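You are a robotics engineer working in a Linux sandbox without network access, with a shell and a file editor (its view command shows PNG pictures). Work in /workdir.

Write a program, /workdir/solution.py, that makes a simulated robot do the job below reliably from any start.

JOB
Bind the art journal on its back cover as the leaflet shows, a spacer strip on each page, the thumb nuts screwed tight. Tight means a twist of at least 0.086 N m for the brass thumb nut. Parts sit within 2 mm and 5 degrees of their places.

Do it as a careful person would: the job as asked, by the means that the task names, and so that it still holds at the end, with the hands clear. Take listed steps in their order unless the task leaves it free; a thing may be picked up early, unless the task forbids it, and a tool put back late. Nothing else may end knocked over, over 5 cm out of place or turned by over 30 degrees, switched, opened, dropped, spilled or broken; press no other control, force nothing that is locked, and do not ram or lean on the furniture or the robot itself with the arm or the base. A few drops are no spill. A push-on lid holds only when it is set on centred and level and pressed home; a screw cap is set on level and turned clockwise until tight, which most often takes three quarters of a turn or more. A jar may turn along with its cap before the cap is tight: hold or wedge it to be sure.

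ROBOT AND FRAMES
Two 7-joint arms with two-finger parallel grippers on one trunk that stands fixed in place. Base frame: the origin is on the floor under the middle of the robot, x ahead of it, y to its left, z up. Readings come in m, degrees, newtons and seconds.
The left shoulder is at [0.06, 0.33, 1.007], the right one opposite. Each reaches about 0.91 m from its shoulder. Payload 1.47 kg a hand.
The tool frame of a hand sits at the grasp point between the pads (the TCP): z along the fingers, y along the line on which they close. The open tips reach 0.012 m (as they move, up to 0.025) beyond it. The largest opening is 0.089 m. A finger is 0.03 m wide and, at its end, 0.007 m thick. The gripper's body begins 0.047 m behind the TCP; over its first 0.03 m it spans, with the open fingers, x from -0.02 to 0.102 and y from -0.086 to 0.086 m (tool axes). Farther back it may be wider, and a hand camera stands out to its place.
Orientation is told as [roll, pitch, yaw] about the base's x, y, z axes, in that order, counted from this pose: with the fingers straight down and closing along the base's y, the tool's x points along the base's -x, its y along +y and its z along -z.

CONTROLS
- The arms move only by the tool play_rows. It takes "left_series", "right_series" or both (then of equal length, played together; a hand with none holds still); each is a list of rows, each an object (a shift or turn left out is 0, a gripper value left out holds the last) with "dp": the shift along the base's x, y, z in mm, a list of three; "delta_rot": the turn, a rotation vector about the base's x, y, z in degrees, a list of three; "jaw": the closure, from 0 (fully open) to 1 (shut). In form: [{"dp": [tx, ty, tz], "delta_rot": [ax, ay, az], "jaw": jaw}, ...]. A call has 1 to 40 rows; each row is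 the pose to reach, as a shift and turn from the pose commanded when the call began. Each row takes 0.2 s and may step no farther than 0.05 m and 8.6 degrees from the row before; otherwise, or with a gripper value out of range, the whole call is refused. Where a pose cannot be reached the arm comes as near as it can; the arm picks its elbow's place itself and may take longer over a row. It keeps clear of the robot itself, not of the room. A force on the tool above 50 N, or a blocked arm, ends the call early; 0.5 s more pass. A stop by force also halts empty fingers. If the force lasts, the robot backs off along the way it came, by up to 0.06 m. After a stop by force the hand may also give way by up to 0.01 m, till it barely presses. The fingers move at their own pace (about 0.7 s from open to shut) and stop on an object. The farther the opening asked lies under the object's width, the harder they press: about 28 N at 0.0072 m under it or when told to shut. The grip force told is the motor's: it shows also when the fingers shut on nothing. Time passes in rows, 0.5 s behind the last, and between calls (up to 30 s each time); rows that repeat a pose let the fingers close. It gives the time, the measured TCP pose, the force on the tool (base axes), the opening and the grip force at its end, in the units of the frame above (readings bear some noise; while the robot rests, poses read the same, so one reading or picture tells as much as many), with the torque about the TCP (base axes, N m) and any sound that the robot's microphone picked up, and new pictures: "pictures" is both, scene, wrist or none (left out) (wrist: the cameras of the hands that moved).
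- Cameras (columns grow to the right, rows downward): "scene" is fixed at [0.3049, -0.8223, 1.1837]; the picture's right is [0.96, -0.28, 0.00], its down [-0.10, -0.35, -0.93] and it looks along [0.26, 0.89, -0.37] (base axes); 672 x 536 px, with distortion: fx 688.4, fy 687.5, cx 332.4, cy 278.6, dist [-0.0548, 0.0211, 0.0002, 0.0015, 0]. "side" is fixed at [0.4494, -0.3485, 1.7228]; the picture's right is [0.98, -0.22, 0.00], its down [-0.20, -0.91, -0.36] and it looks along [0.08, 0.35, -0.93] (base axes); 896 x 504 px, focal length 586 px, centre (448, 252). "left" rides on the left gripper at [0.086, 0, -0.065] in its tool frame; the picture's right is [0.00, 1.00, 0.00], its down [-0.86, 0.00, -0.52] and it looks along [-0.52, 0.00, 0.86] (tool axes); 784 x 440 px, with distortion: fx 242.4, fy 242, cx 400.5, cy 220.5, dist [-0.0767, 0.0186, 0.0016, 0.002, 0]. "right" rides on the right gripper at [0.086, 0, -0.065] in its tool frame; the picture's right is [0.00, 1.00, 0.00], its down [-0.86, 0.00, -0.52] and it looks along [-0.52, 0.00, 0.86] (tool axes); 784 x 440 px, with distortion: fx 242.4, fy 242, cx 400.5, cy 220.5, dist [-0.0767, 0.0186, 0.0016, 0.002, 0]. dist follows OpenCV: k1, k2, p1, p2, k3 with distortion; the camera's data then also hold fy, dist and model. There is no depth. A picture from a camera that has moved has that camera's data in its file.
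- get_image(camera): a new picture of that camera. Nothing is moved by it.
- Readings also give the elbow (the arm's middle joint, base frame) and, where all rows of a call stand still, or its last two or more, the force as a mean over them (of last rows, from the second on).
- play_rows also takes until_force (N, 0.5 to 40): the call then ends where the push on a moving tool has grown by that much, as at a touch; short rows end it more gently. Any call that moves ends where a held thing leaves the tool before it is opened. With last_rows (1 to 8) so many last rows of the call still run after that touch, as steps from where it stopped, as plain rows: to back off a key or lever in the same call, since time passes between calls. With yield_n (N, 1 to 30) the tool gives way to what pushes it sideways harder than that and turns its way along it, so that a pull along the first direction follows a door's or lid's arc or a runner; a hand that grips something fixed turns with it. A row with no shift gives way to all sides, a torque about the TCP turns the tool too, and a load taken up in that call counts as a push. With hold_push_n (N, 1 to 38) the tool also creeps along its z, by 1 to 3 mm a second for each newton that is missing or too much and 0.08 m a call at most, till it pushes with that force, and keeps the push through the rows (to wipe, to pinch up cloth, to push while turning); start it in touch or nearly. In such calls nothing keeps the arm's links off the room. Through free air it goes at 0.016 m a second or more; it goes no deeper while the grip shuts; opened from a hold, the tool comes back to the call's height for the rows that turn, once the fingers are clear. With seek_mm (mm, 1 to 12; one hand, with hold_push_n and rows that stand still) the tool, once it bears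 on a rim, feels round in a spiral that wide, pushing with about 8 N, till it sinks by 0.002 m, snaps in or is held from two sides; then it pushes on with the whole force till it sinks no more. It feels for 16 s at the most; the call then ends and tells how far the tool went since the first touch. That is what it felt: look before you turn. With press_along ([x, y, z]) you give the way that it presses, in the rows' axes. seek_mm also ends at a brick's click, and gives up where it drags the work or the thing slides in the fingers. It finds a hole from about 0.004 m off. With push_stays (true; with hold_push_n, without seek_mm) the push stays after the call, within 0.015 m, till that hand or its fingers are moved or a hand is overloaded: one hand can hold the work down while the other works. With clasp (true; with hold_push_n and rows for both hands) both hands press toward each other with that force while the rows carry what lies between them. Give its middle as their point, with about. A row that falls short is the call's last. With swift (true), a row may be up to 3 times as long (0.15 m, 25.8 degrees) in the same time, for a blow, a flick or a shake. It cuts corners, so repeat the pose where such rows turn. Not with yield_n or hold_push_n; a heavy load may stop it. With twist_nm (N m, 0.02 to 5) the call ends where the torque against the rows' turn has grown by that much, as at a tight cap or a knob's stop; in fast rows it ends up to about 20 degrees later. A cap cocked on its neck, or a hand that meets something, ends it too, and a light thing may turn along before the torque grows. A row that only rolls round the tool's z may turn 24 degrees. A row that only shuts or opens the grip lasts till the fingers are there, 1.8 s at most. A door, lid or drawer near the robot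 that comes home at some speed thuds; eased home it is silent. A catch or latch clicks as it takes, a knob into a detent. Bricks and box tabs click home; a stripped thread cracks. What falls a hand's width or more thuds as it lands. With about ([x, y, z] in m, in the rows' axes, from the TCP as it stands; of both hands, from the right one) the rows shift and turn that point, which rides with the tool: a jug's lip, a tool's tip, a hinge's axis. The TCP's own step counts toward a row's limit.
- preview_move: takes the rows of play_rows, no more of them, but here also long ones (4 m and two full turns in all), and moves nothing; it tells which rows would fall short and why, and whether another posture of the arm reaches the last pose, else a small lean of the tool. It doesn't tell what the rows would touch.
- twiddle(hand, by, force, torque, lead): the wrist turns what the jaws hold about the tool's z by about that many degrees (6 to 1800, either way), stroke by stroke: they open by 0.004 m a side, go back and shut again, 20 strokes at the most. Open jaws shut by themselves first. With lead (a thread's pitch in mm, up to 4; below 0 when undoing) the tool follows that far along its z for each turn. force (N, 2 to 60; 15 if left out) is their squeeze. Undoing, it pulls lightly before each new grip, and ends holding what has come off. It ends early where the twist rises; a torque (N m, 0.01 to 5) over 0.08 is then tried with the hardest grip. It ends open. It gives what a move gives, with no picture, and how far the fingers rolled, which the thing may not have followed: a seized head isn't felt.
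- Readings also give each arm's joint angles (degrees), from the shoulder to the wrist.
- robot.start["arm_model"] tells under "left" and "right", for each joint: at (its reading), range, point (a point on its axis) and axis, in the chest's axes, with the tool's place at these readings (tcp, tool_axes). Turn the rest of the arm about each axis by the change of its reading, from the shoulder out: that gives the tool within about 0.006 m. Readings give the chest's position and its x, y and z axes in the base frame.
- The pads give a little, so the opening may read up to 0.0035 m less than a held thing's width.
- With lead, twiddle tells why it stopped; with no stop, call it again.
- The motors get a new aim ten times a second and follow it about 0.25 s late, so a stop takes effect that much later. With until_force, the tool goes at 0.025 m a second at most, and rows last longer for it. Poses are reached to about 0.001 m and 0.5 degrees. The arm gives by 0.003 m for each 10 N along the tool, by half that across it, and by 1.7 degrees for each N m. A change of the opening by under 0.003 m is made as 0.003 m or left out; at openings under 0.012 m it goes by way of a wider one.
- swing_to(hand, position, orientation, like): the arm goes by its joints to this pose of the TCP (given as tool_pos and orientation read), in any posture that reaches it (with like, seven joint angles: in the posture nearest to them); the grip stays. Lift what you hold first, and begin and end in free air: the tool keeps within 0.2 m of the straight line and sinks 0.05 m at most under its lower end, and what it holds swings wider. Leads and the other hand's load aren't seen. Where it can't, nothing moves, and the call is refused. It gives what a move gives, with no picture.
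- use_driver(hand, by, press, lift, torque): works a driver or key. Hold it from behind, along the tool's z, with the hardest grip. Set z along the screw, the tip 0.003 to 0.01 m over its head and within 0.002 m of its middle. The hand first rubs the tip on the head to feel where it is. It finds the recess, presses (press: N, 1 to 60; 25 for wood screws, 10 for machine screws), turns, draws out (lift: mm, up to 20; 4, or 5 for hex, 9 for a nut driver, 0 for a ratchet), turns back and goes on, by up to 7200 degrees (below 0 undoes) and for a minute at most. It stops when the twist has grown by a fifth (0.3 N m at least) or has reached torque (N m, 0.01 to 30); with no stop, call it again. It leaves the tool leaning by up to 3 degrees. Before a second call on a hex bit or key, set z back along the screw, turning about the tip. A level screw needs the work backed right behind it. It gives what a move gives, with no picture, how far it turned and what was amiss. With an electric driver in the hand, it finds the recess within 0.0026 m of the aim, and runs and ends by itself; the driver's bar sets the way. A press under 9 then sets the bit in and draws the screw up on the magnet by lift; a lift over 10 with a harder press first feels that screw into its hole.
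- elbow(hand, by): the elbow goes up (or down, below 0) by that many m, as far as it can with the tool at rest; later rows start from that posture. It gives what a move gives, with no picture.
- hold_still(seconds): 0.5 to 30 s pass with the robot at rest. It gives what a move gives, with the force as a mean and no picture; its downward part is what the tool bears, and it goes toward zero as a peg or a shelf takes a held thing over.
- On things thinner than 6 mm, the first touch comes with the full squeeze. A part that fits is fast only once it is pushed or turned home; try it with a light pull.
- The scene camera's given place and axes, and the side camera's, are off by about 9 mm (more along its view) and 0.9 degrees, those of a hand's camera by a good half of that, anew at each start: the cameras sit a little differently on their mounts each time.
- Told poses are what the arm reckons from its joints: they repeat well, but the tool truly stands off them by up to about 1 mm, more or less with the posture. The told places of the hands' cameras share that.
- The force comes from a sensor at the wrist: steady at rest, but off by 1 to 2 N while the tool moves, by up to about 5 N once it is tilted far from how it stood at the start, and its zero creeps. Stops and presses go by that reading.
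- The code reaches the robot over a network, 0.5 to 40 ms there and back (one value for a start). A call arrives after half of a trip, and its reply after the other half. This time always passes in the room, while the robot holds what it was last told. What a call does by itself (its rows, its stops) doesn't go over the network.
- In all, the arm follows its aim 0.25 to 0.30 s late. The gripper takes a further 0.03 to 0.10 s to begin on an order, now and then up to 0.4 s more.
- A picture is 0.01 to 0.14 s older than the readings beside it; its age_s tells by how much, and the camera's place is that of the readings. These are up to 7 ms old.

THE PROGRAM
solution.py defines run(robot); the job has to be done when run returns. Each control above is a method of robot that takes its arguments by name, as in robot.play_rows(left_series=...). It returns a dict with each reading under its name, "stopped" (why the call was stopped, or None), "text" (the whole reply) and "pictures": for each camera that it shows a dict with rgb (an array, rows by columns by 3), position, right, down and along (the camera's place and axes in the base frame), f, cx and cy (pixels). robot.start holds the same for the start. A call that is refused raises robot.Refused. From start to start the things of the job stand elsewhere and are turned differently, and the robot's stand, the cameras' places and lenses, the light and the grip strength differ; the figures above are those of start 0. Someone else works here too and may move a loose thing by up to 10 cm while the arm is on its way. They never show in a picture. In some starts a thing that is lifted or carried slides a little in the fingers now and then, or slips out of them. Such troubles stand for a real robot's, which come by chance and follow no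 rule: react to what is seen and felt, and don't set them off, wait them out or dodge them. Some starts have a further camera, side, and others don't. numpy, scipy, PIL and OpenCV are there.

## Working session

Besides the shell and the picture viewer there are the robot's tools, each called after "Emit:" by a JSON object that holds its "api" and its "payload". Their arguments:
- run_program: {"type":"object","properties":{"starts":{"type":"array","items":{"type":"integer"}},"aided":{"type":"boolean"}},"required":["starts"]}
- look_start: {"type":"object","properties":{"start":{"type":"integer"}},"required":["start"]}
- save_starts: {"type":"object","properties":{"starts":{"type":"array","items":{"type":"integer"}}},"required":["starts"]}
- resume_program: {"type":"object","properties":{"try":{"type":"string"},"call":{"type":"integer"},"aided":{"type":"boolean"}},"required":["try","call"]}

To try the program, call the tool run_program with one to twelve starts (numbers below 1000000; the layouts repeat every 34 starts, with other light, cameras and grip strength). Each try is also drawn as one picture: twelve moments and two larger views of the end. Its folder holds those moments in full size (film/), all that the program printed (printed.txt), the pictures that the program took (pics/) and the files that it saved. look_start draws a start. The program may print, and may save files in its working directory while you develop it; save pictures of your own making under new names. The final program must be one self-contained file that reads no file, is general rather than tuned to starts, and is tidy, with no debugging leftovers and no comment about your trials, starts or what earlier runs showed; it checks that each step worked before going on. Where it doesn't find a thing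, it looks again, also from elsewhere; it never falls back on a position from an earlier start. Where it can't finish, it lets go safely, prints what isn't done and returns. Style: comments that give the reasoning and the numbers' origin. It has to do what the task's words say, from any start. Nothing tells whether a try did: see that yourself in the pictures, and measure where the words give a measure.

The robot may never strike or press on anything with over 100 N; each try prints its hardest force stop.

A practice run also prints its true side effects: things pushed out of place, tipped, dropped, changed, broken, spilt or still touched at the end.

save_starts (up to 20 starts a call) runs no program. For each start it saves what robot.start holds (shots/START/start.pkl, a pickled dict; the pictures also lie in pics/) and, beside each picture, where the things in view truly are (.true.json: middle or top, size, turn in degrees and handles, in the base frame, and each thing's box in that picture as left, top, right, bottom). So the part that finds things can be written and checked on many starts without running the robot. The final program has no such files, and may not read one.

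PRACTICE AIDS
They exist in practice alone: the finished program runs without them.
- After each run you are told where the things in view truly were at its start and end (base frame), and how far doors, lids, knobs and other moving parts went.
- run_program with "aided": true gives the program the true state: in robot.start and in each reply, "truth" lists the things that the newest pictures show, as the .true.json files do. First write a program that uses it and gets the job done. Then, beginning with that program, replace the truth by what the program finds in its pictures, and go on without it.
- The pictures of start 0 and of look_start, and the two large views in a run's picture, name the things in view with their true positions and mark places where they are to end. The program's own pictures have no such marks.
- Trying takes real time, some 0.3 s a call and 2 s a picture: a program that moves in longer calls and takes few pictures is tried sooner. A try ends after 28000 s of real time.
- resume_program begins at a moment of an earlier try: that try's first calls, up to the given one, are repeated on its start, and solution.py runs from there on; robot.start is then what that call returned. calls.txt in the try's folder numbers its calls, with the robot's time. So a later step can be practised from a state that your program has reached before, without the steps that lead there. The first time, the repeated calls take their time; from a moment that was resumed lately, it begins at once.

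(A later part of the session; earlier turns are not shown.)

```bash
cd /workdir; cat src/head.py src/geometry.py src/kit.py src/gripper.py
```

```text
from collections import namedtuple
from functools import cache, cached_property
from itertools import combinations, product

import cv2
import numpy as np
from scipy.ndimage import binary_fill_holes
from scipy.optimize import least_squares
from scipy.spatial.transform import Rotation as Rot
# ---------------------------------------------------------------------------------------------
# Poses are 4 x 4 matrices in the base frame; lengths in m, angles in degrees.
# ---------------------------------------------------------------------------------------------
X, Y, Z = np.eye(3)


def unit(v):
    return v / np.maximum(np.linalg.norm(v, axis=-1, keepdims=True), 1e-12)


def wrap(degrees):
    return (degrees + 180.0) % 360.0 - 180.0


def azimuth(v):
    return np.degrees(np.arctan2(v[..., 1], v[..., 0]))


def ramp(value, zero, one):
    return np.clip((value - zero) / (one - zero), 0.0, 1.0)


def shift(*xyz):
    pose = np.eye(4)
    pose[:3, 3] = np.ravel(xyz)
    return pose


def turn(axis, degrees=1.0):
    pose = np.eye(4)
    pose[:3, :3] = cv2.Rodrigues(np.radians(np.multiply(axis, float(degrees))))[0]
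    return pose


def turn_between(start, end):
    return Rot.from_matrix(end[:3, :3] @ start[:3, :3].T).as_rotvec(degrees=True)


def apply(pose, points):
    return points @ pose[:3, :3].T + pose[:3, 3]


def invert(pose):
    return np.linalg.inv(pose)


def tilt(pose):
    return np.degrees(np.arccos(np.clip(pose[2, 2], -1, 1)))


def level(pose):
    return shift(pose[:3, 3]) @ turn(Z, azimuth(pose[:3, 0]))


def unrolled(pose):
    """The pose turned about its x until its y is level."""
    return pose @ turn(X, -np.degrees(np.arctan2(pose[2, 1], pose[2, 2])))


def distance(a, b):
    return np.linalg.norm(a[:3, 3] - b[:3, 3])


def placed(poses, points):
    """The points under each of many poses."""
    return np.einsum("nij,mj->nmi", poses[:, :3, :3], points) + poses[:, None, :3, 3]


def circle(radius, z, count=48):
    angles = np.linspace(0, 2 * np.pi, count, endpoint=False)
    return np.c_[radius * np.cos(angles), radius * np.sin(angles), np.full(count, z)]


def corners_of(length, width, height, is_round=False):
    if is_round:
        return np.r_[circle(width / 2, height), circle(width / 2, 0)]
    return np.array(list(product((-0.5, 0.5), (-0.5, 0.5), (0, 1)))) * (length, width, height)
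# ---------------------------------------------------------------------------------------------
# The kit. Sizes are the parts' own, in m. A part's frame sits at the middle of its underside,
# x along its length, y toward the spine, z up; `spine` is how far its holes lie off the middle.
# A tint is (log red/green, log blue/green, log green) against the pale board in the same picture,
# which cancels light and colour cast; the bounds are drawn halfway to the next colour on the table.
# ---------------------------------------------------------------------------------------------
Kind = namedtuple("Kind", "name length width thick spine tint round")
BACK = Kind("back cover", 0.126, 0.058, 0.003, 0.019, ((-0.52, -0.21), (0.5, 1.05), (-4, -0.7)), False)
FRONT = BACK._replace(name="front cover")
BLUE = Kind("blue page", 0.120, 0.055, 0.0023, 0.0185, ((-3, -0.5), (0.42, 3), (-3, 1)), False)
YELLOW = BLUE._replace(name="yellow page", tint=((-0.25, 0.28), (-6, -0.55), (-1.6, 1)))
GREEN = BLUE._replace(name="green page", tint=((-3, -0.25), (-0.9, -0.05), (-3, 1)))
PINK = BLUE._replace(name="pink page", tint=((0.2, 3), (0.33, 3), (-3, 1)))
STRIP = Kind("spacer strip", 0.120, 0.015, 0.003, 0.0, ((0.075, 0.25), (-0.09, 0.13), (-2.2, -0.15)), False)
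WASHER = Kind("washer", 0.019, 0.019, 0.003, 0.0, ((-0.28, -0.055), (0.11, 0.45), (-1.3, 1)), True)
NUT = Kind("thumb nut", 0.018, 0.018, 0.010, 0.0, ((-0.25, 0.8), (-3, -0.3), (-3, 1)), True)
PAGES = (BLUE, YELLOW, GREEN, PINK)
GOLD = ((-0.22, 0.18), (-3, -0.3), (-3, 1))    # a nut's top; its wall mirrors the reddish wood
PALE = ((-0.08, 0.065), (-0.11, 0.12), (-1.2, 0.4))   # the boards, as against the orange table

# The leaflet's steps 2 to 12, from the back cover up.
STEPS = (BLUE, STRIP, YELLOW, STRIP, GREEN, STRIP, PINK, STRIP, FRONT, WASHER, WASHER, NUT, NUT)

HOLE = 0.006          # the holes' diameter; the posts are 5 mm thick and 3.2 mm at the tip
POSTS = (-0.042, 0.042)
POST_TOP = 0.038      # above the back cover's underside
SHOULDER = 0.0295     # here the thin threaded tip ends in a flat step
CHAMFER = 0.00045     # on a washer's rim
NUT_SINKS = 0.003     # a nut slips this far over the tip before its thread begins
PITCH = 0.0008
ART = 0.003           # the collage on a page and the dome on a nut stand this much higher at most
REST = 0.008          # the parts and the back cover lie this high above the board, on small rests
BOARD = 0.009         # the board's thickness
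LEAFLET = (0.420, 0.297)   # A3
# ---------------------------------------------------------------------------------------------
# The hands. A hand's pose is thought of as the bearing of its camera from the TCP (0 is away
# from the robot) with the fingers straight down, followed by a lean about a level axis.
# ---------------------------------------------------------------------------------------------
WIDEST = 0.089
DOWN = turn(X, 180)          # fingers down, camera at bearing 0
TOLD_ZERO = turn(Y, 180)     # the pose that orientations are told from


def tip_length(opening):
    """How far the fingertips reach beyond the TCP (found by touch): they swing on a linkage."""
    return np.interp(opening, [0, 0.018, 0.036, 0.055, 0.071, 0.089], [0.0245, 0.0254, 0.0247, 0.0222, 0.0187, 0.0124])


def hand_bodies(opening):
    """Corners of the convex bodies that a hand's own camera sees, in the tool frame: pads, links, palm."""
    tip, half = tip_length(opening), opening / 2
    pad = [(x, half + y, tip - z) for x in (-0.015, 0.015) for y, z in ((0, 0), (0.006, 0), (0, 0.038), (0.012, 0.038))]
    link = [(x, y, z) for x in (-0.014, 0.014)
            for y, z in ((half + 0.004, tip - 0.035), (half + 0.022, tip - 0.040), (0.012, -0.065), (0.066 + 0.45 * half, -0.065))]
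    palm = [(x * wide, y, z) for x in (-1, 1) for y in (-0.055, 0.055) for wide, z in ((0.026, -0.047), (0.031, -0.07))]
    return [np.array(body) * (1, side, 1) for body in (pad, link) for side in (1, -1)] + [np.array(palm)]


@cache
def hand_points(opening):
    """Points about 5 mm apart on those bodies, on the camera, on the box at the hand's back and on the wrist."""
    boxes = [((0.070, 0.104), (-0.015, 0.015), (-0.047, -0.082)), ((-0.063, -0.03), (-0.02, 0.02), (-0.075, -0.115))]
    points = np.vstack([np.linspace(a, b, 2 + int(np.linalg.norm(a - b) / 0.005))
                        for body in hand_bodies(opening) + [np.array(list(product(*box))) for box in boxes]
                        for a, b in combinations(body, 2) if np.sum(abs(a - b) > 1e-6) <= 2])
    wrist = [circle(0.045, z, 16) for z in np.linspace(-0.10, -0.28, 7)]
    return np.vstack([points[np.unique(np.round(points / 0.003), axis=0, return_index=True)[1]], *wrist])


def hand_pose(position, bearing, lean=(0, 0, 0)):
    return shift(position) @ turn(lean) @ turn(Z, bearing) @ DOWN


def bearing_and_lean(pose):
    lean = unit(np.cross(-Z, pose[:3, 2])) * (180 - tilt(pose))
    return azimuth((turn(-lean) @ pose)[:3, 0]), lean


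def glide(start, end, step=0.04):
    """Poses along the straight way, `step` m and 8 degrees apart at most (a row may take 50 mm and 8.6).

    The camera never swings through bearing 180, where the last joint has its stop.
    """
    a, b = (np.r_[pose[:3, 3], np.hstack(bearing_and_lean(pose))] for pose in (start, end))
    count = max(np.linalg.norm((b - a)[:3]) / step, (abs(b[3] - a[3]) + np.linalg.norm((b - a)[4:])) / 8, 1)
    return [hand_pose(v[:3], v[3], v[4:]) for v in np.linspace(a, b, int(np.ceil(count)) + 1)[1:]]


class Hand:
    def __init__(self, robot, name):
        self.robot, self.name, self.reading = robot, name, robot.start
        self.side = 1 if name == "left" else -1
        arm = robot.start["arm_model"][name]
        shoulder, elbow, wrist = (np.array(arm["point"][joint]) for joint in (0, 3, 4))
        self.shoulder = shoulder + robot.start["chest position"]
        self.arm_length = np.linalg.norm(elbow - shoulder) + np.linalg.norm(wrist - elbow)
        along = self.measured[:3, 2]
        self.wrist_behind = (arm["tcp"] - wrist) @ along
        self.wrist_beside = np.linalg.norm(np.cross(arm["tcp"] - wrist, along))
        self.aim, self.readings_taken = self.measured, 1
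        self.opening = WIDEST
        self.mount, self.board_tint = np.zeros(6), None
        # Out of the other arm's way: at shoulder height, a forearm ahead and a little outward.
        self.parking = hand_pose(self.shoulder + (0.45, 0.16 * self.side, 0), -90 * self.side)

    def read(self, key):
        return np.array(self.reading[f"{self.name}_{key}"])

    @property
    def measured(self):
        pose = shift(self.read("tool_pos"))
        pose[:3, :3] = Rot.from_euler("xyz", self.read("orientation"), degrees=True).as_matrix()
        return pose @ TOLD_ZERO

    @property
    def bearing(self):
        return bearing_and_lean(self.aim)[0]

    def holds(self, kind):
        """Whether the shut jaws stand as wide as this part; the pads give by up to 3.5 mm."""
        return self.opening == 0 and -0.0035 < self.read("gripper_width") - kind.width < 0.002

    def unfold(self):
        """Go to the parking place with the elbow up and the joints in the middle of their ranges.
        From a posture with the elbow out, the first joint meets its stop on the way across the bench."""
        angles = Rot.from_matrix((self.parking @ TOLD_ZERO)[:3, :3]).as_euler("xyz", degrees=True)
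        self.reading = self.robot.swing_to(hand=self.name, position=list(self.parking[:3, 3]), orientation=list(angles),
                                           like=[0, 0, 0, 100, 0, 80, -90])
        self.follow(self.parking, self.reading["stopped"])

    def spare_reach(self, pose):
        """By how many m the arm is longer than this pose needs; below 0 it falls short.

        The wrist joint can lie anywhere on a circle round the tool's axis. A pose with the camera
        within 40 degrees of facing the shoulder is too near the last joint's stop and counts as out of reach.
        """
        outward = pose[:3, 3] - self.shoulder
        bearing = bearing_and_lean(pose)[0]
        if abs(bearing - azimuth(outward)) > 140 or abs(bearing) > 170:
            return -1.0
        along = outward @ pose[:3, 2] - self.wrist_behind
        across = np.linalg.norm(np.cross(outward, pose[:3, 2])) - self.wrist_beside
        return self.arm_length - np.hypot(along, across)

    def play(self, poses, opening=None, **options):
        """Go through the poses, a row each. Returns why the arm was stopped, or None."""
        for first in range(0, len(poses), 40):
            chunk = poses[first:first + 40]
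            rows = [{"dp": list(1000 * (pose[:3, 3] - self.aim[:3, 3])), "delta_rot": list(turn_between(self.aim, pose))}
                    for pose in chunk]
            if opening is not None:
                self.opening = min(opening, WIDEST)
                rows[0]["jaw"] = 1 - self.opening / WIDEST
            self.reading = self.robot.play_rows(**{f"{self.name}_series": rows}, **options)
            self.follow(chunk[-1], self.reading["stopped"])
            if self.reading["stopped"] or distance(self.aim, chunk[-1]) > 0.01:
                return self.reading["stopped"] or "it fell short"
        return None

    def follow(self, goal, stopped):
        """Keep track of the commanded pose, which the rows count from and no reading tells.

        A move ends some 0.4 mm off it at random, so readings are averaged in; where the robot
        itself has changed the aim, the average starts anew.
        """
        measured = self.measured
        off, turned = measured[:3, 3] - goal[:3, 3], turn_between(goal, measured)
        astray = stopped or np.linalg.norm(off) > 0.0025 or np.linalg.norm(turned) > 1.5
        self.readings_taken = 1 if astray else min(self.readings_taken + 1, 8)
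        self.aim = turn(turned / self.readings_taken) @ goal
        self.aim[:3, 3] = goal[:3, 3] + off / self.readings_taken

    def move(self, pose, opening=None, step=0.04, **options):
        return self.play(glide(self.aim, pose, step), opening, **options)

    def rise(self, by, **options):
        return self.move(shift(0, 0, by) @ self.aim, **options)

    def sink(self, pose):
        """Go down to a pose until something is touched, slowly enough to stop within a mm. Returns the height left."""
        self.move(pose, step=0.0015, until_force=3)
        return self.measured[2, 3] - pose[2, 3]

    def seek(self, goal):
        """From a touch above the goal, let the robot feel round for a hole and follow it down. Returns the height left.
        If the part were free already, it would feel round at the bottom instead; so 4 N have to show that it bears."""
        light = self.read("wrist_force")[2]
        self.rise(-0.0012)
        if self.read("wrist_force")[2] > light + 2:
            self.play([self.aim] * 2, hold_push_n=3, seek_mm=2.5, press_along=[0, 0, -1])
            self.follow(self.measured, True)
        return self.sink(shift(0, 0, goal[2, 3] - self.aim[2, 3]) @ self.aim)

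    def rub_down(self, goal, enough):
        """Sink toward the goal; while more than `enough` is left, spiral out from the touch and in again, to find a hole
        too shallow for seek(). The arm gives 0.3 mm for each N, so this presses with 3 to 5 N. The
        book is dragged along within its play, so the spiral is wider than a hole's. Returns the height left."""
        height = self.sink(goal)
        touch = shift(0, 0, height) @ goal
        spiral = [shift(0.0024 * out * np.cos(0.9 * row), 0.0024 * out * np.sin(0.9 * row), -0.0009 - 0.0007 * out) @ touch
                  for row, out in enumerate(1 - abs(np.linspace(-0.9, 1, 40)))]
        for _ in range(4):
            if height > enough:
                self.play(spiral, until_force=9)
                height = self.sink(goal)
        return height

    def set_jaws(self, opening):
        """Open or shut on the spot; 0 grips with the full 28 N."""
        return self.play([self.aim] * 2, opening)

    def view(self, picture):
        bodies = [apply(self.measured, body) for body in hand_bodies(self.read("gripper_width"))]
        return View(picture, bodies, self.mount, self.board_tint)

    def look(self):
        """A picture with the arm at rest: pictures are older than the pose told with them."""
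        self.reading = self.robot.hold_still(seconds=0.5)
        return self.view(self.robot.get_image(camera=self.name)["pictures"][self.name])
```

```bash
cd /workdir; cat src/job.py
```

```text
# ---------------------------------------------------------------------------------------------
# The job.
# ---------------------------------------------------------------------------------------------
# Places from which the left hand looks over its half of the bench (the right one mirrors them):
# TCP from the bench's middle, bearing, lean. The wide spread of bearings settles the camera's mount.
LOOKOUTS = (((-0.07, 0.16, 0.17), -120, (0, -12)), ((-0.04, 0.20, 0.115), -135, (0, 0)),
            ((-0.06, 0.15, 0.115), -90, (0, 0)), ((-0.06, 0.23, 0.115), -60, (-18, 0)),
            ((-0.06, 0.20, 0.115), 0, (0, -18)), ((-0.06, 0.20, 0.115), 90, (0, 0)))
ASIDES = ((0, 0, 0), (-0.01, 0.09, 0.01), (-0.03, -0.08, 0.03))   # their shifts for a second and a third round
# Where a part is tried on the posts, in turn. A hole has 1.4 mm of play on a tip, and the aim is good to about 1 mm.
PECKS = 0.001 * np.array([(0, 0), (0, 2), (0, -2), (1.7, 1), (-1.7, -1), (1.7, -1), (-1.7, 1)])
TIGHT = 0.18   # N m: twice what is asked, since the wrist's sensor wavers by some 0.03 while it turns


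class Setback(Exception):
    """Something did not come off; looking again may mend it."""


class Job:
    def __init__(self, robot):
        self.robot = robot
        self.hands = [Hand(robot, "right"), Hand(robot, "left")]
        self.hand = None      # the hand that is over the bench
        self.hold = None      # the pose, in its tool frame, of what it holds
        self.book_seen_by = None   # the hand that has measured the book since it was last touched
        self.room = None
        self.loose, self.stack = [], []

    # ----- Finding the things -----

    def first_look(self):
        pictures = self.robot.start["pictures"]
        views = [View(pictures[name]) for name in ("scene", "side") if name in pictures]
        views += [hand.view(pictures[hand.name]) for hand in self.hands]
        for hand in self.hands:
            hand.unfold()
        for bearing in (-90, -20, None):
            bench = find_bench(views)
            if bench is not None or bearing is None:
                return bench
            for hand in self.hands:
                hand.move(hand_pose(hand.shoulder + (0.42, -0.12 * hand.side, 0.03), bearing * hand.side))
                views.append(hand.look())
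                hand.move(hand.parking)

    def look_round(self, hand, middle, aside):
        self.call(hand)
        views = []
        for place, bearing, (roll, pitch) in LOOKOUTS:
            place = middle + np.multiply(np.add(place, aside), (1, hand.side, 1))
            hand.move(hand_pose(place, bearing * hand.side, (roll * hand.side, pitch, 0)), WIDEST)
            views.append(hand.look())
        return views

    def survey(self):
        bench = self.first_look()
        if bench is None:
            raise Setback("the kit was not found")
        views, spots = {hand: [] for hand in self.hands}, {}
        for aside in ASIDES:
            for hand in self.hands:
                views[hand] += self.look_round(hand, bench[:3, 3], aside)
                if hand not in spots and (calibrated := calibrate(views[hand])):
                    hand.mount, spots[hand] = calibrated
                    hand.board_tint = np.median([view.find_board_tint() for view in views[hand]], axis=0)
                    for view in views[hand]:
                        view.remount(hand.mount)
                        view.board = hand.board_tint
            if len(spots) == 2 and self.take_stock(sum(views.values(), []), np.vstack(list(spots.values())), bench):
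                return
        raise Setback("not all of the kit was found")

    def take_stock(self, views, spots, bench):
        plane = shift(*bench[:2, 3], find_level(spots, bench)) @ turn(Z, -90)
        score, pose = search(views, BACK, plane, (0.1, 0.1), swing=45, cell=0.002)[0]
        pose = level(fit_outline(views, BACK, pose, (0.003, 0.003, 0.0005, 0.1, 0.1, 2)).pose)
        back, bench = Part(BACK, spine_side(views, BACK, pose)), pose @ turn(Z, 90)
        leaflet = find_leaflet(spots, bench)
        self.stack, self.loose = [back], []
        for kind in dict.fromkeys(STEPS):
            drops = (REST, REST + BOARD) if kind is NUT else (0.0,)
            found = find_parts(views, kind, bench, self.stack + self.loose, drops)[:STEPS.count(kind)]
            self.loose += [Part(kind, spine_side(views, kind, self.refined(views, kind, pose))) for _, pose in found]
        if score < 0.3 or leaflet is None or len(self.loose) < len(STEPS):
            return False
        self.room = Room(views, bench, leaflet)
        return True

    @staticmethod
    def refined(views, kind, pose):
        showing = [view for view in views if view.share(kind.tint, apply(pose, circle(kind.width / 3, kind.thick))) > 0.2]
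        near = sorted(showing or views, key=lambda view: np.linalg.norm(view.origin - pose[:3, 3]))[:4]
        fit = fit_outline(near, kind, pose, (0.004, 0.004, 0.004, 0.1, 0.1, 2))
        return level(fit.pose) if is_sure(fit) else pose

    def others(self, part):
        return [other for other in self.stack + self.loose if other is not part]

    def look_at(self, point, bearing, height):
        """A view of a place, from as nearly above it as the arm at work can get."""
        hand = self.hand
        easy = apply(self.room.bench, np.array([-0.12, 0.15 * hand.side, height]))
        poses = [hand_pose(place, bearing) for place in np.linspace((*point[:2], easy[2]), easy, 30)]
        self.travel(next((pose for pose in poses if np.isfinite(strain(hand, pose, self.room, WIDEST))), poses[-1]), WIDEST)
        return hand.look()

    def look_about(self, point):
        """Views of a place from three sides."""
        across = apply(invert(self.room.bench), point)[1]
        self.call(self.hand if self.hand and across * self.hand.side > -0.06 else self.hands[int(across > 0)])
        return [self.look_at(point, bearing, 0.09) for bearing in np.copysign(90, self.hand.bearing) * np.array([1, 0, -1])]

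    def find(self, part):
        """Look for a lost part where it was last known to be, and then all over the bench."""
        kind, bench = part.kind, self.room.bench
        twins = [other for other in self.others(part) if other.kind is kind and (kind.round or other in self.loose)]
        for aside in (None, *ASIDES):
            places = [part.pose]
            if aside is not None:
                views = sum((self.look_round(hand, bench[:3, 3], aside) for hand in self.hands), [])
                places = [pose for _, pose in find_parts(views, kind, bench, twins, (0.0, REST, REST + BOARD))[:2]]
            for place in places:
                views = self.look_about(place[:3, 3])
                for view in views:
                    view.hide([apply(twin.pose, body_of(kind)) for twin in twins])
                pose = see_astray(views, kind, shift(*place[:2, 3], self.room.level))
                if pose is not None:
                    part.pose, part.lost = spine_side(views, kind, pose), False
                    return
        raise Setback(f"the {kind.name} cannot be found")

    def locate(self, part, views):
        """Measure a loose part in close views, before it is taken."""
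        pose = see_near(views, part.kind, part.pose)
        if pose is None:
            part.lost = True
            raise Setback(f"the {part.kind.name} is not where it was")
        before, part.pose = part.pose, spine_side(views, part.kind, pose)
        if distance(before, part.pose) > 0.008 or before[:3, 0] @ part.pose[:3, 0] < 0:
            raise Setback(f"the {part.kind.name} lies otherwise than it did")

    def move_book(self, moved):
        for part in self.stack:
            part.pose = moved @ part.pose

    def see_book(self):
        """Measure the book by its top sheets, with the hand that is to work on it: it has play in
        its brackets, and each arm has its own small errors. Tells whether they lie as they should.
        One view confuses farther with lower, so there are two, about a quarter turn apart."""
        hand = self.hand
        views = [hand.look(), self.look_at(self.stack[0].pose[:3, 3], 0 if abs(hand.bearing) > 45 else -90 * hand.side, 0.07)]
        sheets = [part for part in self.stack if not part.kind.round]
        # A strip is too narrow to tell its own height, so the page under it comes first.
        sheets = sheets[-2:] if sheets[-1].kind is STRIP else sheets[-1:]
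        moved, places, sure = np.eye(4), [], False
        for sheet, slack in zip(sheets, (0.002, 0.001)):
            fit = see_stacked(views, sheet.kind, moved @ sheet.pose, slack)
            sure = shows(views, sheet.kind, fit) and tilt(fit.pose) < 4
            if sure:
                moved = level(fit.pose) @ invert(sheet.pose)
                places.append(moved @ self.stack[0].pose)
        if sure:
            self.move_book(level(np.mean(places, axis=0)) @ invert(self.stack[0].pose))
        self.book_seen_by = hand if sure else None
        return sure

    def find_book(self):
        """Measure the book from three sides, where one view does not do. Failing that too, it is
        taken to lie where it last did: the posts are felt for in any case."""
        sheet = [part for part in self.stack if part.kind.spine][-1]
        pose = see_astray(self.look_about(sheet.pose[:3, 3]), sheet.kind, shift(*sheet.pose[:2, 3], self.room.level))
        if pose is not None and tilt(pose) < 3 and abs(pose[2, 3] - sheet.pose[2, 3]) < 0.003:
            self.move_book(level(pose) @ turn(Z, 180 * (pose[:3, 0] @ sheet.pose[:3, 0] < 0)) @ invert(sheet.pose))

    def seat(self, kind, post):
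        """Where the next part is to lie."""
        height = sum(part.kind.thick for part in self.stack if not part.kind.round) + (WASHER.thick if kind is NUT else 0)
        return self.stack[0].pose @ shift(post, BACK.spine - kind.spine, height)

    def free_places(self, part):
        """Where a part can be laid down, the nearest to the robot first: on empty rests or, if it is round, between them."""
        kinds = (STRIP,) if part.kind is STRIP else (*PAGES, FRONT)
        homes = [other.home for other in self.stack + self.loose if other.kind in kinds]
        free = [home for home in homes if not any(covers(kinds[-1], home, other.pose[:3, 3], 0.012) for other in self.others(part))]
        return [home @ shift(0, 0, -REST * part.kind.round) @ turn(Z, half)
                for home in sorted(free, key=lambda home: home[0, 3]) for half in (0, 180)]

    # ----- Moving about -----

    def call(self, hand):
        """One hand works at a time; the other waits out of its way."""
        if self.hand is not hand:
            self.park()
        self.hand = hand

    def park(self):
        if self.hand:
            if self.room:
                self.travel(self.hand.parking, WIDEST)
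            self.hand.move(self.hand.parking, WIDEST)
            self.hand = None

    def travel(self, goal, opening=None, load=None):
        """Go up to cruising height and over to above the goal. `load` is the kind of part that is held."""
        hand = self.hand
        points = np.vstack([hand_points(hand.opening), hand_points(opening or hand.opening)]
                           + ([apply(self.hold, body_of(load))] if load else []))
        up = self.room.cruising(hand.aim, points)
        stopped = hand.move(up, step=0.015) if distance(up, hand.aim) > 0.002 else None
        stopped = stopped or hand.play(self.room.way(hand, goal, points, load), opening)
        if stopped:
            raise Setback(f"the {hand.name} arm was stopped: {stopped}")

    # ----- Taking and laying down -----

    def pick(self, part, grasp):
        """Look at the part from above and from close by, and take it."""
        hand, grip, width = grasp.hand, grasp.grip, grasp.grip.kind.width
        heights = self.room.heights(self.stack + self.loose, part, 0.002)
        self.travel(settle(self.room, heights, part, grip, grasp.facing)[0], grip.opening)
        views = [hand.look()]
        self.locate(part, views)
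        pose, _ = settle(self.room, heights, part, grip, grasp.facing)
        above = np.ptp(apply(part.pose, body_of(part.kind))[:, 2]) + 0.014
        hand.move(shift(0, 0, above) @ pose, step=0.02)
        self.locate(part, views + [hand.look()])
        pose, raised = settle(self.room, heights, part, grip, grasp.facing)
        overlap = grip.overlap - raised
        shallow = overlap < 0.0035
        part.missed.append(pose)
        if hand.move(shift(0, 0, 0.005 * shallow) @ pose, step=0.003, until_force=5):
            raise Setback(f"the fingers met something beside the {part.kind.name}")
        if shallow:
            # On a bare top the pads get hold only with their very tips, so the top is felt for, close
            # by the part and to 3 mm under it. If there is none, they grip level with its underside.
            hand.set_jaws(width + 0.005)
            felt = hand.sink(shift(0, 0, overlap - part.kind.thick - 0.003) @ pose) > 0.001
            hand.rise(tip_length(width) - tip_length(width + 0.005) + 0.0002 if felt else 0.003)
        hand.set_jaws(0.0)
        between = hand.measured @ invert(grip.pose)
        if hand.holds(grip.kind):
            # The pads draw the part onto their middle line; along them it stays where it was seen.
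            along, _, up = (invert(between) @ as_gripped(part)[1])[:3, 3]
            self.hold = invert(grip.pose) @ shift(along, 0, up)
        elif is_aslant(part) and 0.001 < hand.read("gripper_width") < part.kind.thick + ART:
            # A steep sheet swings upright between the pads. It is to be stood on the near end of
            # its rests, leaning the way that it did, so that it falls face up when they open.
            high = -np.sign(between[:3, 1] @ part.pose[:3, 2])
            self.hold = invert(shift(0, -0.2 * high * part.kind.width, 0) @ turn(X, -12 * high) @ grip.pose)
        else:
            hand.set_jaws(grip.opening)
            part.lost = True
            raise Setback(f"the {part.kind.name} was not gripped")
        part.missed.pop()

    def carry(self, part, goal):
        """Bring the held part to above the hand's goal."""
        try:
            self.travel(goal, load=part.kind)
        finally:
            part.pose, part.lost = self.hand.measured @ self.hold, True

    def lay_down(self, part):
        """Lay the held part on the free place that is easiest to get at."""
        hand, opening = self.hand, part.kind.width + APPROACH
        places = [place @ turn(Z, by) for place in self.free_places(part) for by in range(0, 180, 15 if part.kind.round else 180)]
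        place = min(places, key=lambda place: strain(hand, place @ invert(self.hold), self.room, opening) + 200 * place[0, 3])
        pose = place @ invert(self.hold)
        self.carry(part, pose)
        hand.move(shift(0, 0, 0.015) @ pose, step=0.015)
        hand.sink(shift(0, 0, -REST) @ pose)
        part.pose, part.lost = place, hand.read("gripper_width") < 0.7 * part.kind.width
        self.let_go(opening)

    def let_go(self, opening):
        self.hold = None
        self.hand.set_jaws(opening)

    def relay(self, part):
        """Move a part that lies aslant, or too far off for a true grip, to where it can be taken well.
        The hand need not hold it true for that, so it may also pitch: this adds 4 mm of reach a degree."""
        for place in self.free_places(part):
            grasp = choose_grasp(self.hands, self.room, self.stack + self.loose, part, place, self.hand, (0, -4, 4, -7, 7))
            if grasp:
                self.call(grasp.hand)
                self.pick(part, grasp)
                return self.lay_down(part)
        part.lost = True
        raise Setback(f"the {part.kind.name} cannot be reached")

    # ----- The steps -----

    def bring(self, part, post):
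        """Take a part and set it on its post or posts."""
        def plan():
            hides_book = covers(BACK, self.stack[0].pose, part.pose[:3, 3], 0.02) and not part.kind.round
            if not (part.lost or is_aslant(part) or hides_book):
                return choose_grasp(self.hands, self.room, self.stack + self.loose, part, seat, self.hand)

        seat = self.seat(part.kind, post)
        grasp = plan()
        if not grasp:
            self.relay(part)
            grasp = plan()
        if not grasp:
            raise Setback(f"the {part.kind.name} cannot be brought to the book yet")
        self.call(grasp.hand)
        if self.book_seen_by is not grasp.hand:
            self.travel(grasp.seat @ turn(Z, grasp.facing) @ grasp.grip.pose, WIDEST)
            if not self.see_book():
                self.find_book()
                self.call(grasp.hand)
            grasp = grasp._replace(seat=self.seat(part.kind, post) @ invert(seat) @ grasp.seat)
        self.pick(part, grasp)
        self.book_seen_by = None
        (self.set_on if part.kind is NUT else self.thread)(part, grasp)

    def offer(self, part, grasp):
        """Hold the part over the posts and see how it lies in the fingers. Returns the hand's pose with it seated."""
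        hand, seat = self.hand, grasp.seat @ turn(Z, grasp.facing)
        self.carry(part, seat @ invert(self.hold))
        view = hand.look()
        if not hand.holds(part.kind):
            raise Setback(f"the {part.kind.name} slipped from the fingers")
        self.hold = invert(hand.measured) @ see_held(view, grasp.grip, hand.measured @ self.hold).pose
        return seat @ invert(self.hold)

    def thread(self, part, grasp):
        """Lower a sheet or a washer over the posts and let go of it on the stack."""
        hand, kind = self.hand, part.kind
        tips, shoulders = self.stack[0].pose[2, 3] - grasp.seat[2, 3] + np.array([POST_TOP, SHOULDER])
        seated = self.offer(part, grasp)
        # The fingertips reach below the part and land first; it slides the rest of the way by its own weight.
        landed = grasp.seat[2, 3] - apply(seated, hand_points(kind.width))[:, 2].min()
        for aside in PECKS:
            goal = shift(*aside, 0) @ seated
            hand.move(shift(0, 0, tips + 0.003) @ goal, step=0.01)
            height = hand.sink(goal)
            if not hand.holds(kind):
                raise Setback(f"the {kind.name} slipped from the fingers")
            if height < (tips + max(shoulders, landed)) / 2:
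                break
        else:
            raise Setback(f"the {kind.name} did not go over the posts")
        # A sheet has to get past the shoulders, where its holes have 0.5 mm of play, and on until a finger
        # is on the page beneath or on its collage: let go higher up, a page tips and jams.
        enough = min(landed + ART + 0.0025, max(shoulders - 0.0022, landed * (kind is STRIP) + 0.001))
        for _ in range(3):
            if height > enough and hand.holds(kind) and not kind.round:
                height = hand.seek(goal)
        part.pose, part.lost = grasp.seat, not hand.holds(kind)
        self.let_go(kind.width + 0.012)

    def press_spine(self, sheet):
        """Press a sheet that hangs on the posts down onto the stack, with the fingertips between its holes."""
        hand, kind = self.hand, sheet.kind
        goal = choose_stance(hand, self.room, sheet.pose @ shift(0, kind.spine, kind.thick - 0.003), (0, 180))
        self.travel(goal, 0.002)
        self.book_seen_by = None
        hand.move(shift(0, 0, self.room.level + POST_TOP + 0.012 - sheet.pose[2, 3]) @ goal, step=0.01)
        height = hand.sink(goal)
        for _ in range(4):
            if height > 0.0055:
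                height = hand.seek(goal)
        if height > 0.0055:
            sheet.lost = True
            raise Setback(f"the {kind.name} does not go down the posts")

    def press_home(self, washer):
        """A washer is let go above the post's shoulder and may hang on it, 2.3 mm too high. Feel its
        top against the cover with the fingertips astride the post, and rub it down if it does."""
        hand = self.hand
        goal = choose_stance(hand, self.room, shift(0, 0, -0.005) @ washer.pose, range(-180, 180, 15))
        self.travel(goal, WASHER.width + 0.012)
        hand.move(shift(0, 0, 0.013) @ goal, step=0.01)
        cover = hand.sink(goal)
        hand.rise(0.009)
        hand.set_jaws(0.010)
        height = hand.rub_down(goal, cover + WASHER.thick + 0.001) - cover
        if not WASHER.thick / 2 < height < WASHER.thick + 0.001:
            washer.lost = True
            raise Setback("the washer does not lie on the cover")

    def set_on(self, nut, grasp):
        """Set a nut on its post and start it on its thread."""
        hand = self.hand
        tips = self.stack[0].pose[2, 3] + POST_TOP - grasp.seat[2, 3]
        for _ in range(3):
            seated = self.offer(nut, grasp)
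            sunk = shift(0, 0, tips - NUT_SINKS - 0.003) @ seated
            # The hole is out of sight, so it is felt: the nut sinks lower there than with its rim on the tip.
            on_rim = shift(0.0055 * seated[:3, 1]) @ sunk
            hand.move(shift(0, 0, NUT_SINKS + 0.006) @ on_rim, step=0.01)
            rim = hand.sink(on_rim)
            hand.rise(0.003)
            hand.move(shift(0, 0, rim + 0.003) @ sunk)
            height = hand.rub_down(sunk, rim - NUT_SINKS / 2)
            if not hand.holds(NUT):
                raise Setback("the nut slipped from the fingers")
            if height < rim - NUT_SINKS / 2:
                axis = level(hand.measured @ self.hold)
                hand.play(stroke(axis, invert(axis) @ hand.aim, 60, press=0.001))
                nut.pose, nut.lost = shift(*axis[:2, 3], grasp.seat[2, 3]), False
                return self.let_go(NUT.width + 0.010)
        raise Setback("the nut did not go onto its post")

    def tighten(self, nut):
        """Turn a nut down in strokes. It is tight when the twist stops a stroke, and then a slow turn twice over."""
        hand = self.hand
        grip, start, sweep = choose_stroke(hand, self.room, nut.pose)
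        axis = shift(0, 0, 0.002) @ nut.pose   # halfway down its thread
        first = axis @ turn(Z, start) @ grip.pose
        self.travel(first, NUT.width + 0.010)
        nut.lost = True
        if hand.move(first, step=0.004, until_force=5):
            raise Setback("the fingers met something beside the nut")

        def turned():
            return max(bearing_and_lean(first)[0] - hand.bearing, 0.0)

        stops = 0
        for _ in range(0, 9 * 360, sweep):   # the thread has six turns
            hand.set_jaws(0.0)
            if not hand.holds(NUT):
                raise Setback("the nut is not on its post")
            while stops < 3 and turned() < sweep - 16:
                grip = invert(axis) @ hand.aim
                poses = stroke(axis, grip, 16, step=2, press=0) if stops else stroke(axis, grip, sweep - turned())
                stops = stops + 1 if hand.play(poses, twist_nm=TIGHT) else 0
            hand.set_jaws(NUT.width + 0.010)
            if stops == 3:
                nut.lost = False
                return
            hand.play(stroke(axis, invert(axis) @ first, turned(), press=0)[-2::-1] + [first])
        raise Setback("the nut does not get tight")

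    def add(self, kind, post):
        """Put a part of this kind on the stack: the one that is nearest to the hand at work."""
        part = min((part for part in self.loose if part.kind is kind),
                   key=lambda part: np.linalg.norm(part.pose[:3, 3] - (self.hand or self.hands[0]).shoulder))
        for _ in range(12):
            try:
                self.place(part, post)
                self.loose.remove(part)
                self.stack.append(part)
                return
            except (Setback, self.robot.Refused) as setback:
                print(f"Setback: {setback}")
                self.empty_hand(part)
        raise Setback(f"the {kind.name} could not be put on")

    def place(self, part, post):
        kind = part.kind
        if part.lost:
            self.find(part)
        seat = self.seat(kind, post)
        if is_threaded(kind, part.pose, seat):
            part.pose = shift(*part.pose[:2, 3], seat[2, 3]) if kind.round else seat
            if not kind.round:
                self.press_spine(part)
        else:
            self.bring(part, post)
            if not (kind.round or part.lost):
                self.travel(self.hand.aim, WIDEST)
                self.stack.append(part)
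                part.lost = not self.see_book()
                self.stack.pop()
        if part.lost:
            raise Setback(f"the {kind.name} does not show flat on the book")
        if kind.round:
            (self.tighten if kind is NUT else self.press_home)(part)

    def empty_hand(self, part):
        """After a setback: lay down what is still held, and open the jaws."""
        hand = self.hand
        if hand and hand.opening == 0:
            hand.set_jaws(0.0)   # the fingers may still be on their way
            if self.hold is not None and hand.read("gripper_width") > 0.001:
                try:
                    return self.lay_down(part)
                except Setback as setback:
                    print(f"Setback: {setback}")
            self.let_go(part.kind.width + 0.010)


def run(robot):
    job, done = Job(robot), 0
    try:
        job.survey()
        for kind in STEPS:
            job.add(kind, POSTS[done % 2] if kind.round else 0.0)
            done += 1
        print("The journal is bound.")
    except (Setback, robot.Refused) as trouble:
        print(f"Not done, since {trouble}. Still to be put on: {', '.join(kind.name for kind in STEPS[done:])}.")
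    try:
        job.park()
    except (Setback, robot.Refused) as trouble:
        print(f"The hand is not back in its place, since {trouble}.")
```

```bash
cd /workdir; cat src/room.py src/plan.py
```

```text
# ---------------------------------------------------------------------------------------------
# What the hands must keep clear of.
# ---------------------------------------------------------------------------------------------
def body_of(kind):
    """The corners of the space that a part takes up, in its own frame."""
    return corners_of(kind.length, kind.width, kind.thick + (ART if kind in (*PAGES, NUT) else 0), kind.round)


def fixtures_of(part):
    """The bodies that stay where a part lay: the rests under it, or the back cover's brackets and posts."""
    if part.kind is BACK:
        posts = [corners_of(HOLE, HOLE, POST_TOP, True) + (x, BACK.spine, 0) for x in POSTS]
        return [apply(part.pose, body) for body in posts + [corners_of(0.136, 0.068, 0.006)]]
    if part.kind is NUT:
        return []
    if part.kind is WASHER:   # a pedestal with a pin through the hole
        return [apply(part.home, corners_of(0.012, 0.012, WASHER.thick, True))]
    apart, length, width = (0.054, 0.010, 0.011) if part.kind is STRIP else (0.0305, 0.008, 0.030)
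    return [apply(part.home, corners_of(length, width, 0) + (x, 0, 0)) for x in (-apart, apart)]


class Room:
    """A map of heights round the bench, the leaflet that leans behind it, and the wall behind that."""
    HALF, CELL = np.array([0.40, 0.60]), 0.001

    def __init__(self, views, bench, leaflet):
        self.bench, self.leaflet = bench, leaflet
        self.level = bench[2, 3]
        # The leaflet's top comes no nearer to the wall than this, so the wall is taken to begin there.
        self.wall = (invert(bench) @ leaflet @ shift(0, LEAFLET[1], 0))[0, 3] + 0.04
        (pale,), _ = plan_view(views, [PALE], bench @ shift(0, 0, -REST), self.HALF, 2 * self.CELL)
        pale = cv2.morphologyEx(cv2.resize(pale, None, fx=2, fy=2), cv2.MORPH_OPEN, np.ones((9, 9), np.uint8))
        self.ground = np.where(pale < 0, self.level - REST - BOARD, self.level - REST).astype(np.float32)
        for outline in cv2.findContours((pale > 0).astype(np.uint8), cv2.RETR_EXTERNAL, cv2.CHAIN_APPROX_SIMPLE)[0]:
            board = cv2.boxPoints(cv2.minAreaRect(outline))   # a board goes on under the parts that hide it
            cv2.fillConvexPoly(self.ground, board.round().astype(np.int32), self.level - REST)

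    def cells(self, points):
        cells = np.round((apply(invert(self.bench), points)[:, :2] + self.HALF) / self.CELL)
        return np.clip(cells, 0, 2 * self.HALF / self.CELL).astype(np.int32)

    def heights(self, parts, without, margin):
        """The map with the parts and fixtures on it, all grown sideways by a margin."""
        bodies = [apply(part.pose, body_of(part.kind)) for part in parts if part is not without]
        heights = self.ground.copy()
        for body in sorted(bodies + [b for part in parts for b in fixtures_of(part)], key=lambda b: b[:, 2].max()):
            cv2.fillConvexPoly(heights, cv2.convexHull(self.cells(body)), float(body[:, 2].max()))
        return cv2.dilate(heights, cv2.getStructuringElement(cv2.MORPH_ELLIPSE, [2 * round(margin / self.CELL) + 1] * 2))

    def headroom(self, heights, points):
        return (points[:, 2] - heights[tuple(self.cells(points).T[::-1])]).min()

    def sideroom(self, points):
        """How far the points stay from the wall and from the leaflet, which has its stand behind it."""
        across, up, out = apply(invert(self.leaflet), points).T
        leaflet = np.max([abs(across) - LEAFLET[0] / 2, up - LEAFLET[1], out], axis=0)
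        return min(leaflet.min(), self.wall - apply(invert(self.bench), points)[:, 0].max())

    def cruising(self, pose, points):
        """The pose, raised until these points of the tool pass over the posts with nuts on them."""
        return shift(0, 0, max(0.0, self.level + POST_TOP + 0.017 - apply(pose, points)[:, 2].min())) @ pose

    def way(self, hand, goal, points, load):
        """Poses at cruising height from over the hand to over the goal, drawn back from the leaflet if need be.
        A page is carried along the free lane in front of the posts: if it falls there, it lies flat and unharmed."""
        def ahead(pose):
            return (invert(self.bench) @ pose)[0, 3]

        def room(pose):
            return min(0.015, 0.015 + hand.spare_reach(pose), self.sideroom(apply(pose, points)))

        start, end = ends = self.cruising(hand.aim, points), self.cruising(goal, points)
        lane = [shift(self.bench[:3, 0] * (-0.016 - ahead(pose))) @ pose for pose in ends]
        back = [shift(self.bench[:3, 0] * min(0.0, -0.05 - ahead(pose))) @ pose for pose in ends]
        in_lane = load is not None and load.width > 0.03 and distance(*ends) > 0.03
        ways = [[self.cruising(pose, points) for a, b in zip([start] + stops, stops + [end])
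                 for pose in glide(a, b, 0.02 if load else 0.04)]
                for stops in [lane] * int(in_lane) + [[], back[1:], back[:1], back]]
        return max(ways, key=lambda poses: round(min(map(room, poses)), 3))
# ---------------------------------------------------------------------------------------------
# Choosing a grasp. The pads pinch a part across its width. The far parts lie beyond the reach of
# an upright hand, so the hand may roll about the line on which it closes: the pads then stay flat
# on the part's edges, and the wrist comes some 5 mm nearer to the shoulder for each degree.
# ---------------------------------------------------------------------------------------------
APPROACH = 0.014   # the jaws come down this much wider than the part


class Grip:
    """A way to hold a kind of part: the point `spot` of the pads' lower edge lies under the point
    `offset` of the part's middle line, and the hand is rolled and pitched about it."""

    def __init__(self, kind, roll, spot=0.0, offset=0.0, pitch=0.0):
        self.kind, self.offset = kind, offset
        self.roll = roll
        spot -= 0.0003 * roll   # of a rolled pad, the low end does the holding
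        # The pads' lowest corner goes 7.8 mm under the part's top: a slide of 4 mm does not lose it
        # then, and the rests leave that much room. A rolled pad overlaps less, so it gets 1 mm more.
        corner = (0.015 + np.sign(roll) * spot) * abs(np.sin(np.radians(roll)))
        self.below = -0.002 if kind is NUT else 0.0078 - kind.thick + min(0.00004 * abs(roll), 0.001) - corner
        self.pose = (shift(offset, 0, -self.below) @ turn(X, pitch) @ turn(Y, -roll) @ DOWN
                     @ shift(-spot, 0, -tip_length(kind.width)))
        self.opening = kind.width + APPROACH
        self.overlap = kind.thick + self.below - kind.width / 2 * abs(np.sin(np.radians(pitch)))
        # Leaning counts against a grip, the more so with the camera on the low side.
        self.handicap = max(roll, -1.5 * roll) + 1500 * abs(spot) + 500 * abs(offset) + 10 * abs(pitch)


@cache
def grips(kind, pitches):
    if kind.round:
        return [Grip(kind, roll, spot) for roll in range(-24, 37, 4) for spot in np.arange(-0.009, 0.013, 0.003)
                if abs(spot - 0.0003 * roll) < (0.0101 if kind is NUT else 0.0126)]
    offsets = [offset for offset in np.linspace(-0.03, 0.03, 7) if abs(offset) < 0.26 * kind.length]
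    return [Grip(kind, roll, 0.0, offset, pitch) for roll in range(-12, 45, 4) for offset in offsets for pitch in pitches]


def is_aslant(part):
    """Whether a part tilts too much to go over the posts as it is."""
    return tilt(part.pose) > (12 if part.kind.round else 3)


def as_gripped(part):
    """The shape and pose that a part has for the pads. Of a sheet that lies aslant they meet the outermost
    edges, as of a narrower one at the height of its lower edge; a washer they take by its level diameter.
    Friction holds a sheet up to some 20 degrees askew, so the hand follows a steeper one part of the way."""
    kind, pose = part.kind, part.pose
    if not is_aslant(part):
        return kind, level(pose)
    along = unit(pose[:3, 2] * (1, 1, 0)) if kind.round else pose[:3, 0]
    across = unit(np.cross(Z, along))
    frame = shift(apply(pose, kind.thick / 2 * Z))
    frame[:3, :3] = np.transpose([along, across, np.cross(along, across)])
    if kind.round:
        return kind._replace(round=False), frame @ shift(0, 0, -kind.thick / 2)
    steep = np.degrees(np.arcsin(pose[2, 1]))
    frame = frame @ turn(X, np.sign(steep) * np.clip(abs(steep) - 12, 0, 12))
    _, side, low = apply(invert(frame) @ pose, corners_of(kind.length, kind.width, kind.thick)).min(axis=0)
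    return kind._replace(width=round(-2 * side, 3)), frame @ shift(0, 0, low)


def strain(hand, pose, room, opening):
    """How awkward it is to work at this pose from above, in degrees of lean; infinite if it cannot be done."""
    points = hand_points(opening)
    spare = hand.spare_reach(room.cruising(pose, points))
    gap = room.sideroom(apply(pose, points)) if spare > 0.003 else 0.0
    if gap < 0.004:
        return np.inf
    twisted = abs(bearing_and_lean(pose)[0] + 90 * hand.side)   # the wrist is at ease with the camera facing inward
    return 6 * ramp(spare, 0.015, 0.003) + 30 * ramp(gap, 0.014, 0.004) + 0.03 * twisted


Grasp = namedtuple("Grasp", "hand grip facing seat")


def settle(room, heights, part, grip, facing):
    """The hand's pose for the grip, raised as far as the things around need it, and by how much."""
    pose = as_gripped(part)[1] @ turn(Z, facing) @ grip.pose
    points = np.vstack([hand_points(grip.opening), hand_points(grip.kind.width)])
    raised = max(0.0, 0.001 - room.headroom(heights, apply(pose, points)))
    return shift(0, 0, raised) @ pose, raised


def choose_grasp(hands, room, parts, part, seat, near, pitches=(0,)):
    """The least awkward way to take the part and bring it to its seat, or None. `near` is the hand that is at work."""
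    kind, lying = as_gripped(part)
    facings = range(-180, 180, 15 if kind.round else 180)
    options = []
    for hand, grip in product(hands, grips(kind, pitches)):
        takes, sets = ({facing: strain(hand, pose @ turn(Z, facing) @ grip.pose, room, grip.opening) for facing in facings}
                       for pose in (lying, seat))
        if kind is NUT:   # it has to be turned at once, clockwise
            sets = {facing: max(sets[wrap(facing - by)] for by in range(0, 61, 15)) for facing in facings}
        for facing in facings:
            seated = facing if kind.spine else min(sets, key=sets.get)
            cost = grip.handicap + takes[facing] + sets[seated] + (0 if hand is near else 6)
            if np.isfinite(cost):
                options.append((cost, Grasp(hand, grip, facing, seat @ turn(Z, seated - facing))))
    maps = [room.heights(parts, part, margin) for margin in (0.002, 0.005)]
    best, chosen = np.inf, None
    for cost, grasp in sorted(options, key=lambda option: option[0]):
        if cost > best:
            break
        (pose, needed), (_, wished) = (settle(room, heights, part, grasp.grip, grasp.facing) for heights in maps)
        cost += 8000 * needed + 2000 * min(wished - needed, 0.006)
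        cost += 40 * sum(distance(pose, miss) < 0.012 and pose[:3, 1] @ miss[:3, 1] > 0.85 for miss in part.missed)
        # The map takes a page to be as high as its collage all over, so the pads may still get hold where it says no.
        overlap = grasp.grip.overlap - needed
        cost += 70 * ramp(overlap, 0.002, 0.0) if overlap > -ART else np.inf
        if cost < best:
            best, chosen = cost, grasp
    return chosen


def is_threaded(kind, pose, seat):
    """Whether a part seen at this pose has its holes on the posts, at whatever height. The book has 2 mm of play."""
    holes = np.array([(x, kind.spine, 0) for x in ((0,) if kind.round else POSTS)])
    seen = apply(invert(seat) @ pose, holes)
    return np.linalg.norm((seen[:, None] - holes)[..., :2], axis=2).min(axis=1).max() < 0.0045


def choose_stance(hand, room, spot, facings):
    """The easiest pose in which the hand has the lowest edge of its fingertips on a spot, given as a level pose."""
    def cost(stance):
        roll, pose = stance
        return abs(roll) + strain(hand, pose, room, NUT.width + 0.012) + 0.05 * abs(bearing_and_lean(pose)[0] - hand.bearing)

    return min(((roll, spot @ turn(Z, facing) @ turn(Y, -roll) @ DOWN @ shift(0.013 * np.sign(roll), 0, -tip_length(0.01)))
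                for roll in range(-24, 37, 4) for facing in facings), key=cost)[1]


def choose_stroke(hand, room, nut):
    """The grip, the facing and the sweep (degrees) of the longest stroke that can turn a nut on its post."""
    facings = np.arange(-180, 181, 10)
    best = (-np.inf,)
    for roll in range(-24, 25, 4):
        grip = Grip(NUT, roll)
        free = [np.isfinite(strain(hand, nut @ turn(Z, facing) @ grip.pose, room, NUT.width + 0.010)) for facing in facings]
        sweep = 0
        for facing, here, before in zip(facings[1:], free[1:], free):
            sweep = sweep + 10 if here and before else 0
            best = max(best, (min(sweep, 200) - 3 * abs(roll), grip, facing, min(sweep, 200)), key=lambda option: option[0])
    return best[1:]


def stroke(axis, grip, degrees, step=8, press=0.0006):
    """The poses of a hand that turns a nut clockwise. It follows the thread, and `press` m more: 2 N to make it bite."""
    return [axis @ shift(0, 0, -press - PITCH * by / 360) @ turn(Z, -by) @ grip
            for by in np.linspace(0, degrees, int(np.ceil(degrees / step)) + 1)[1:]]
```

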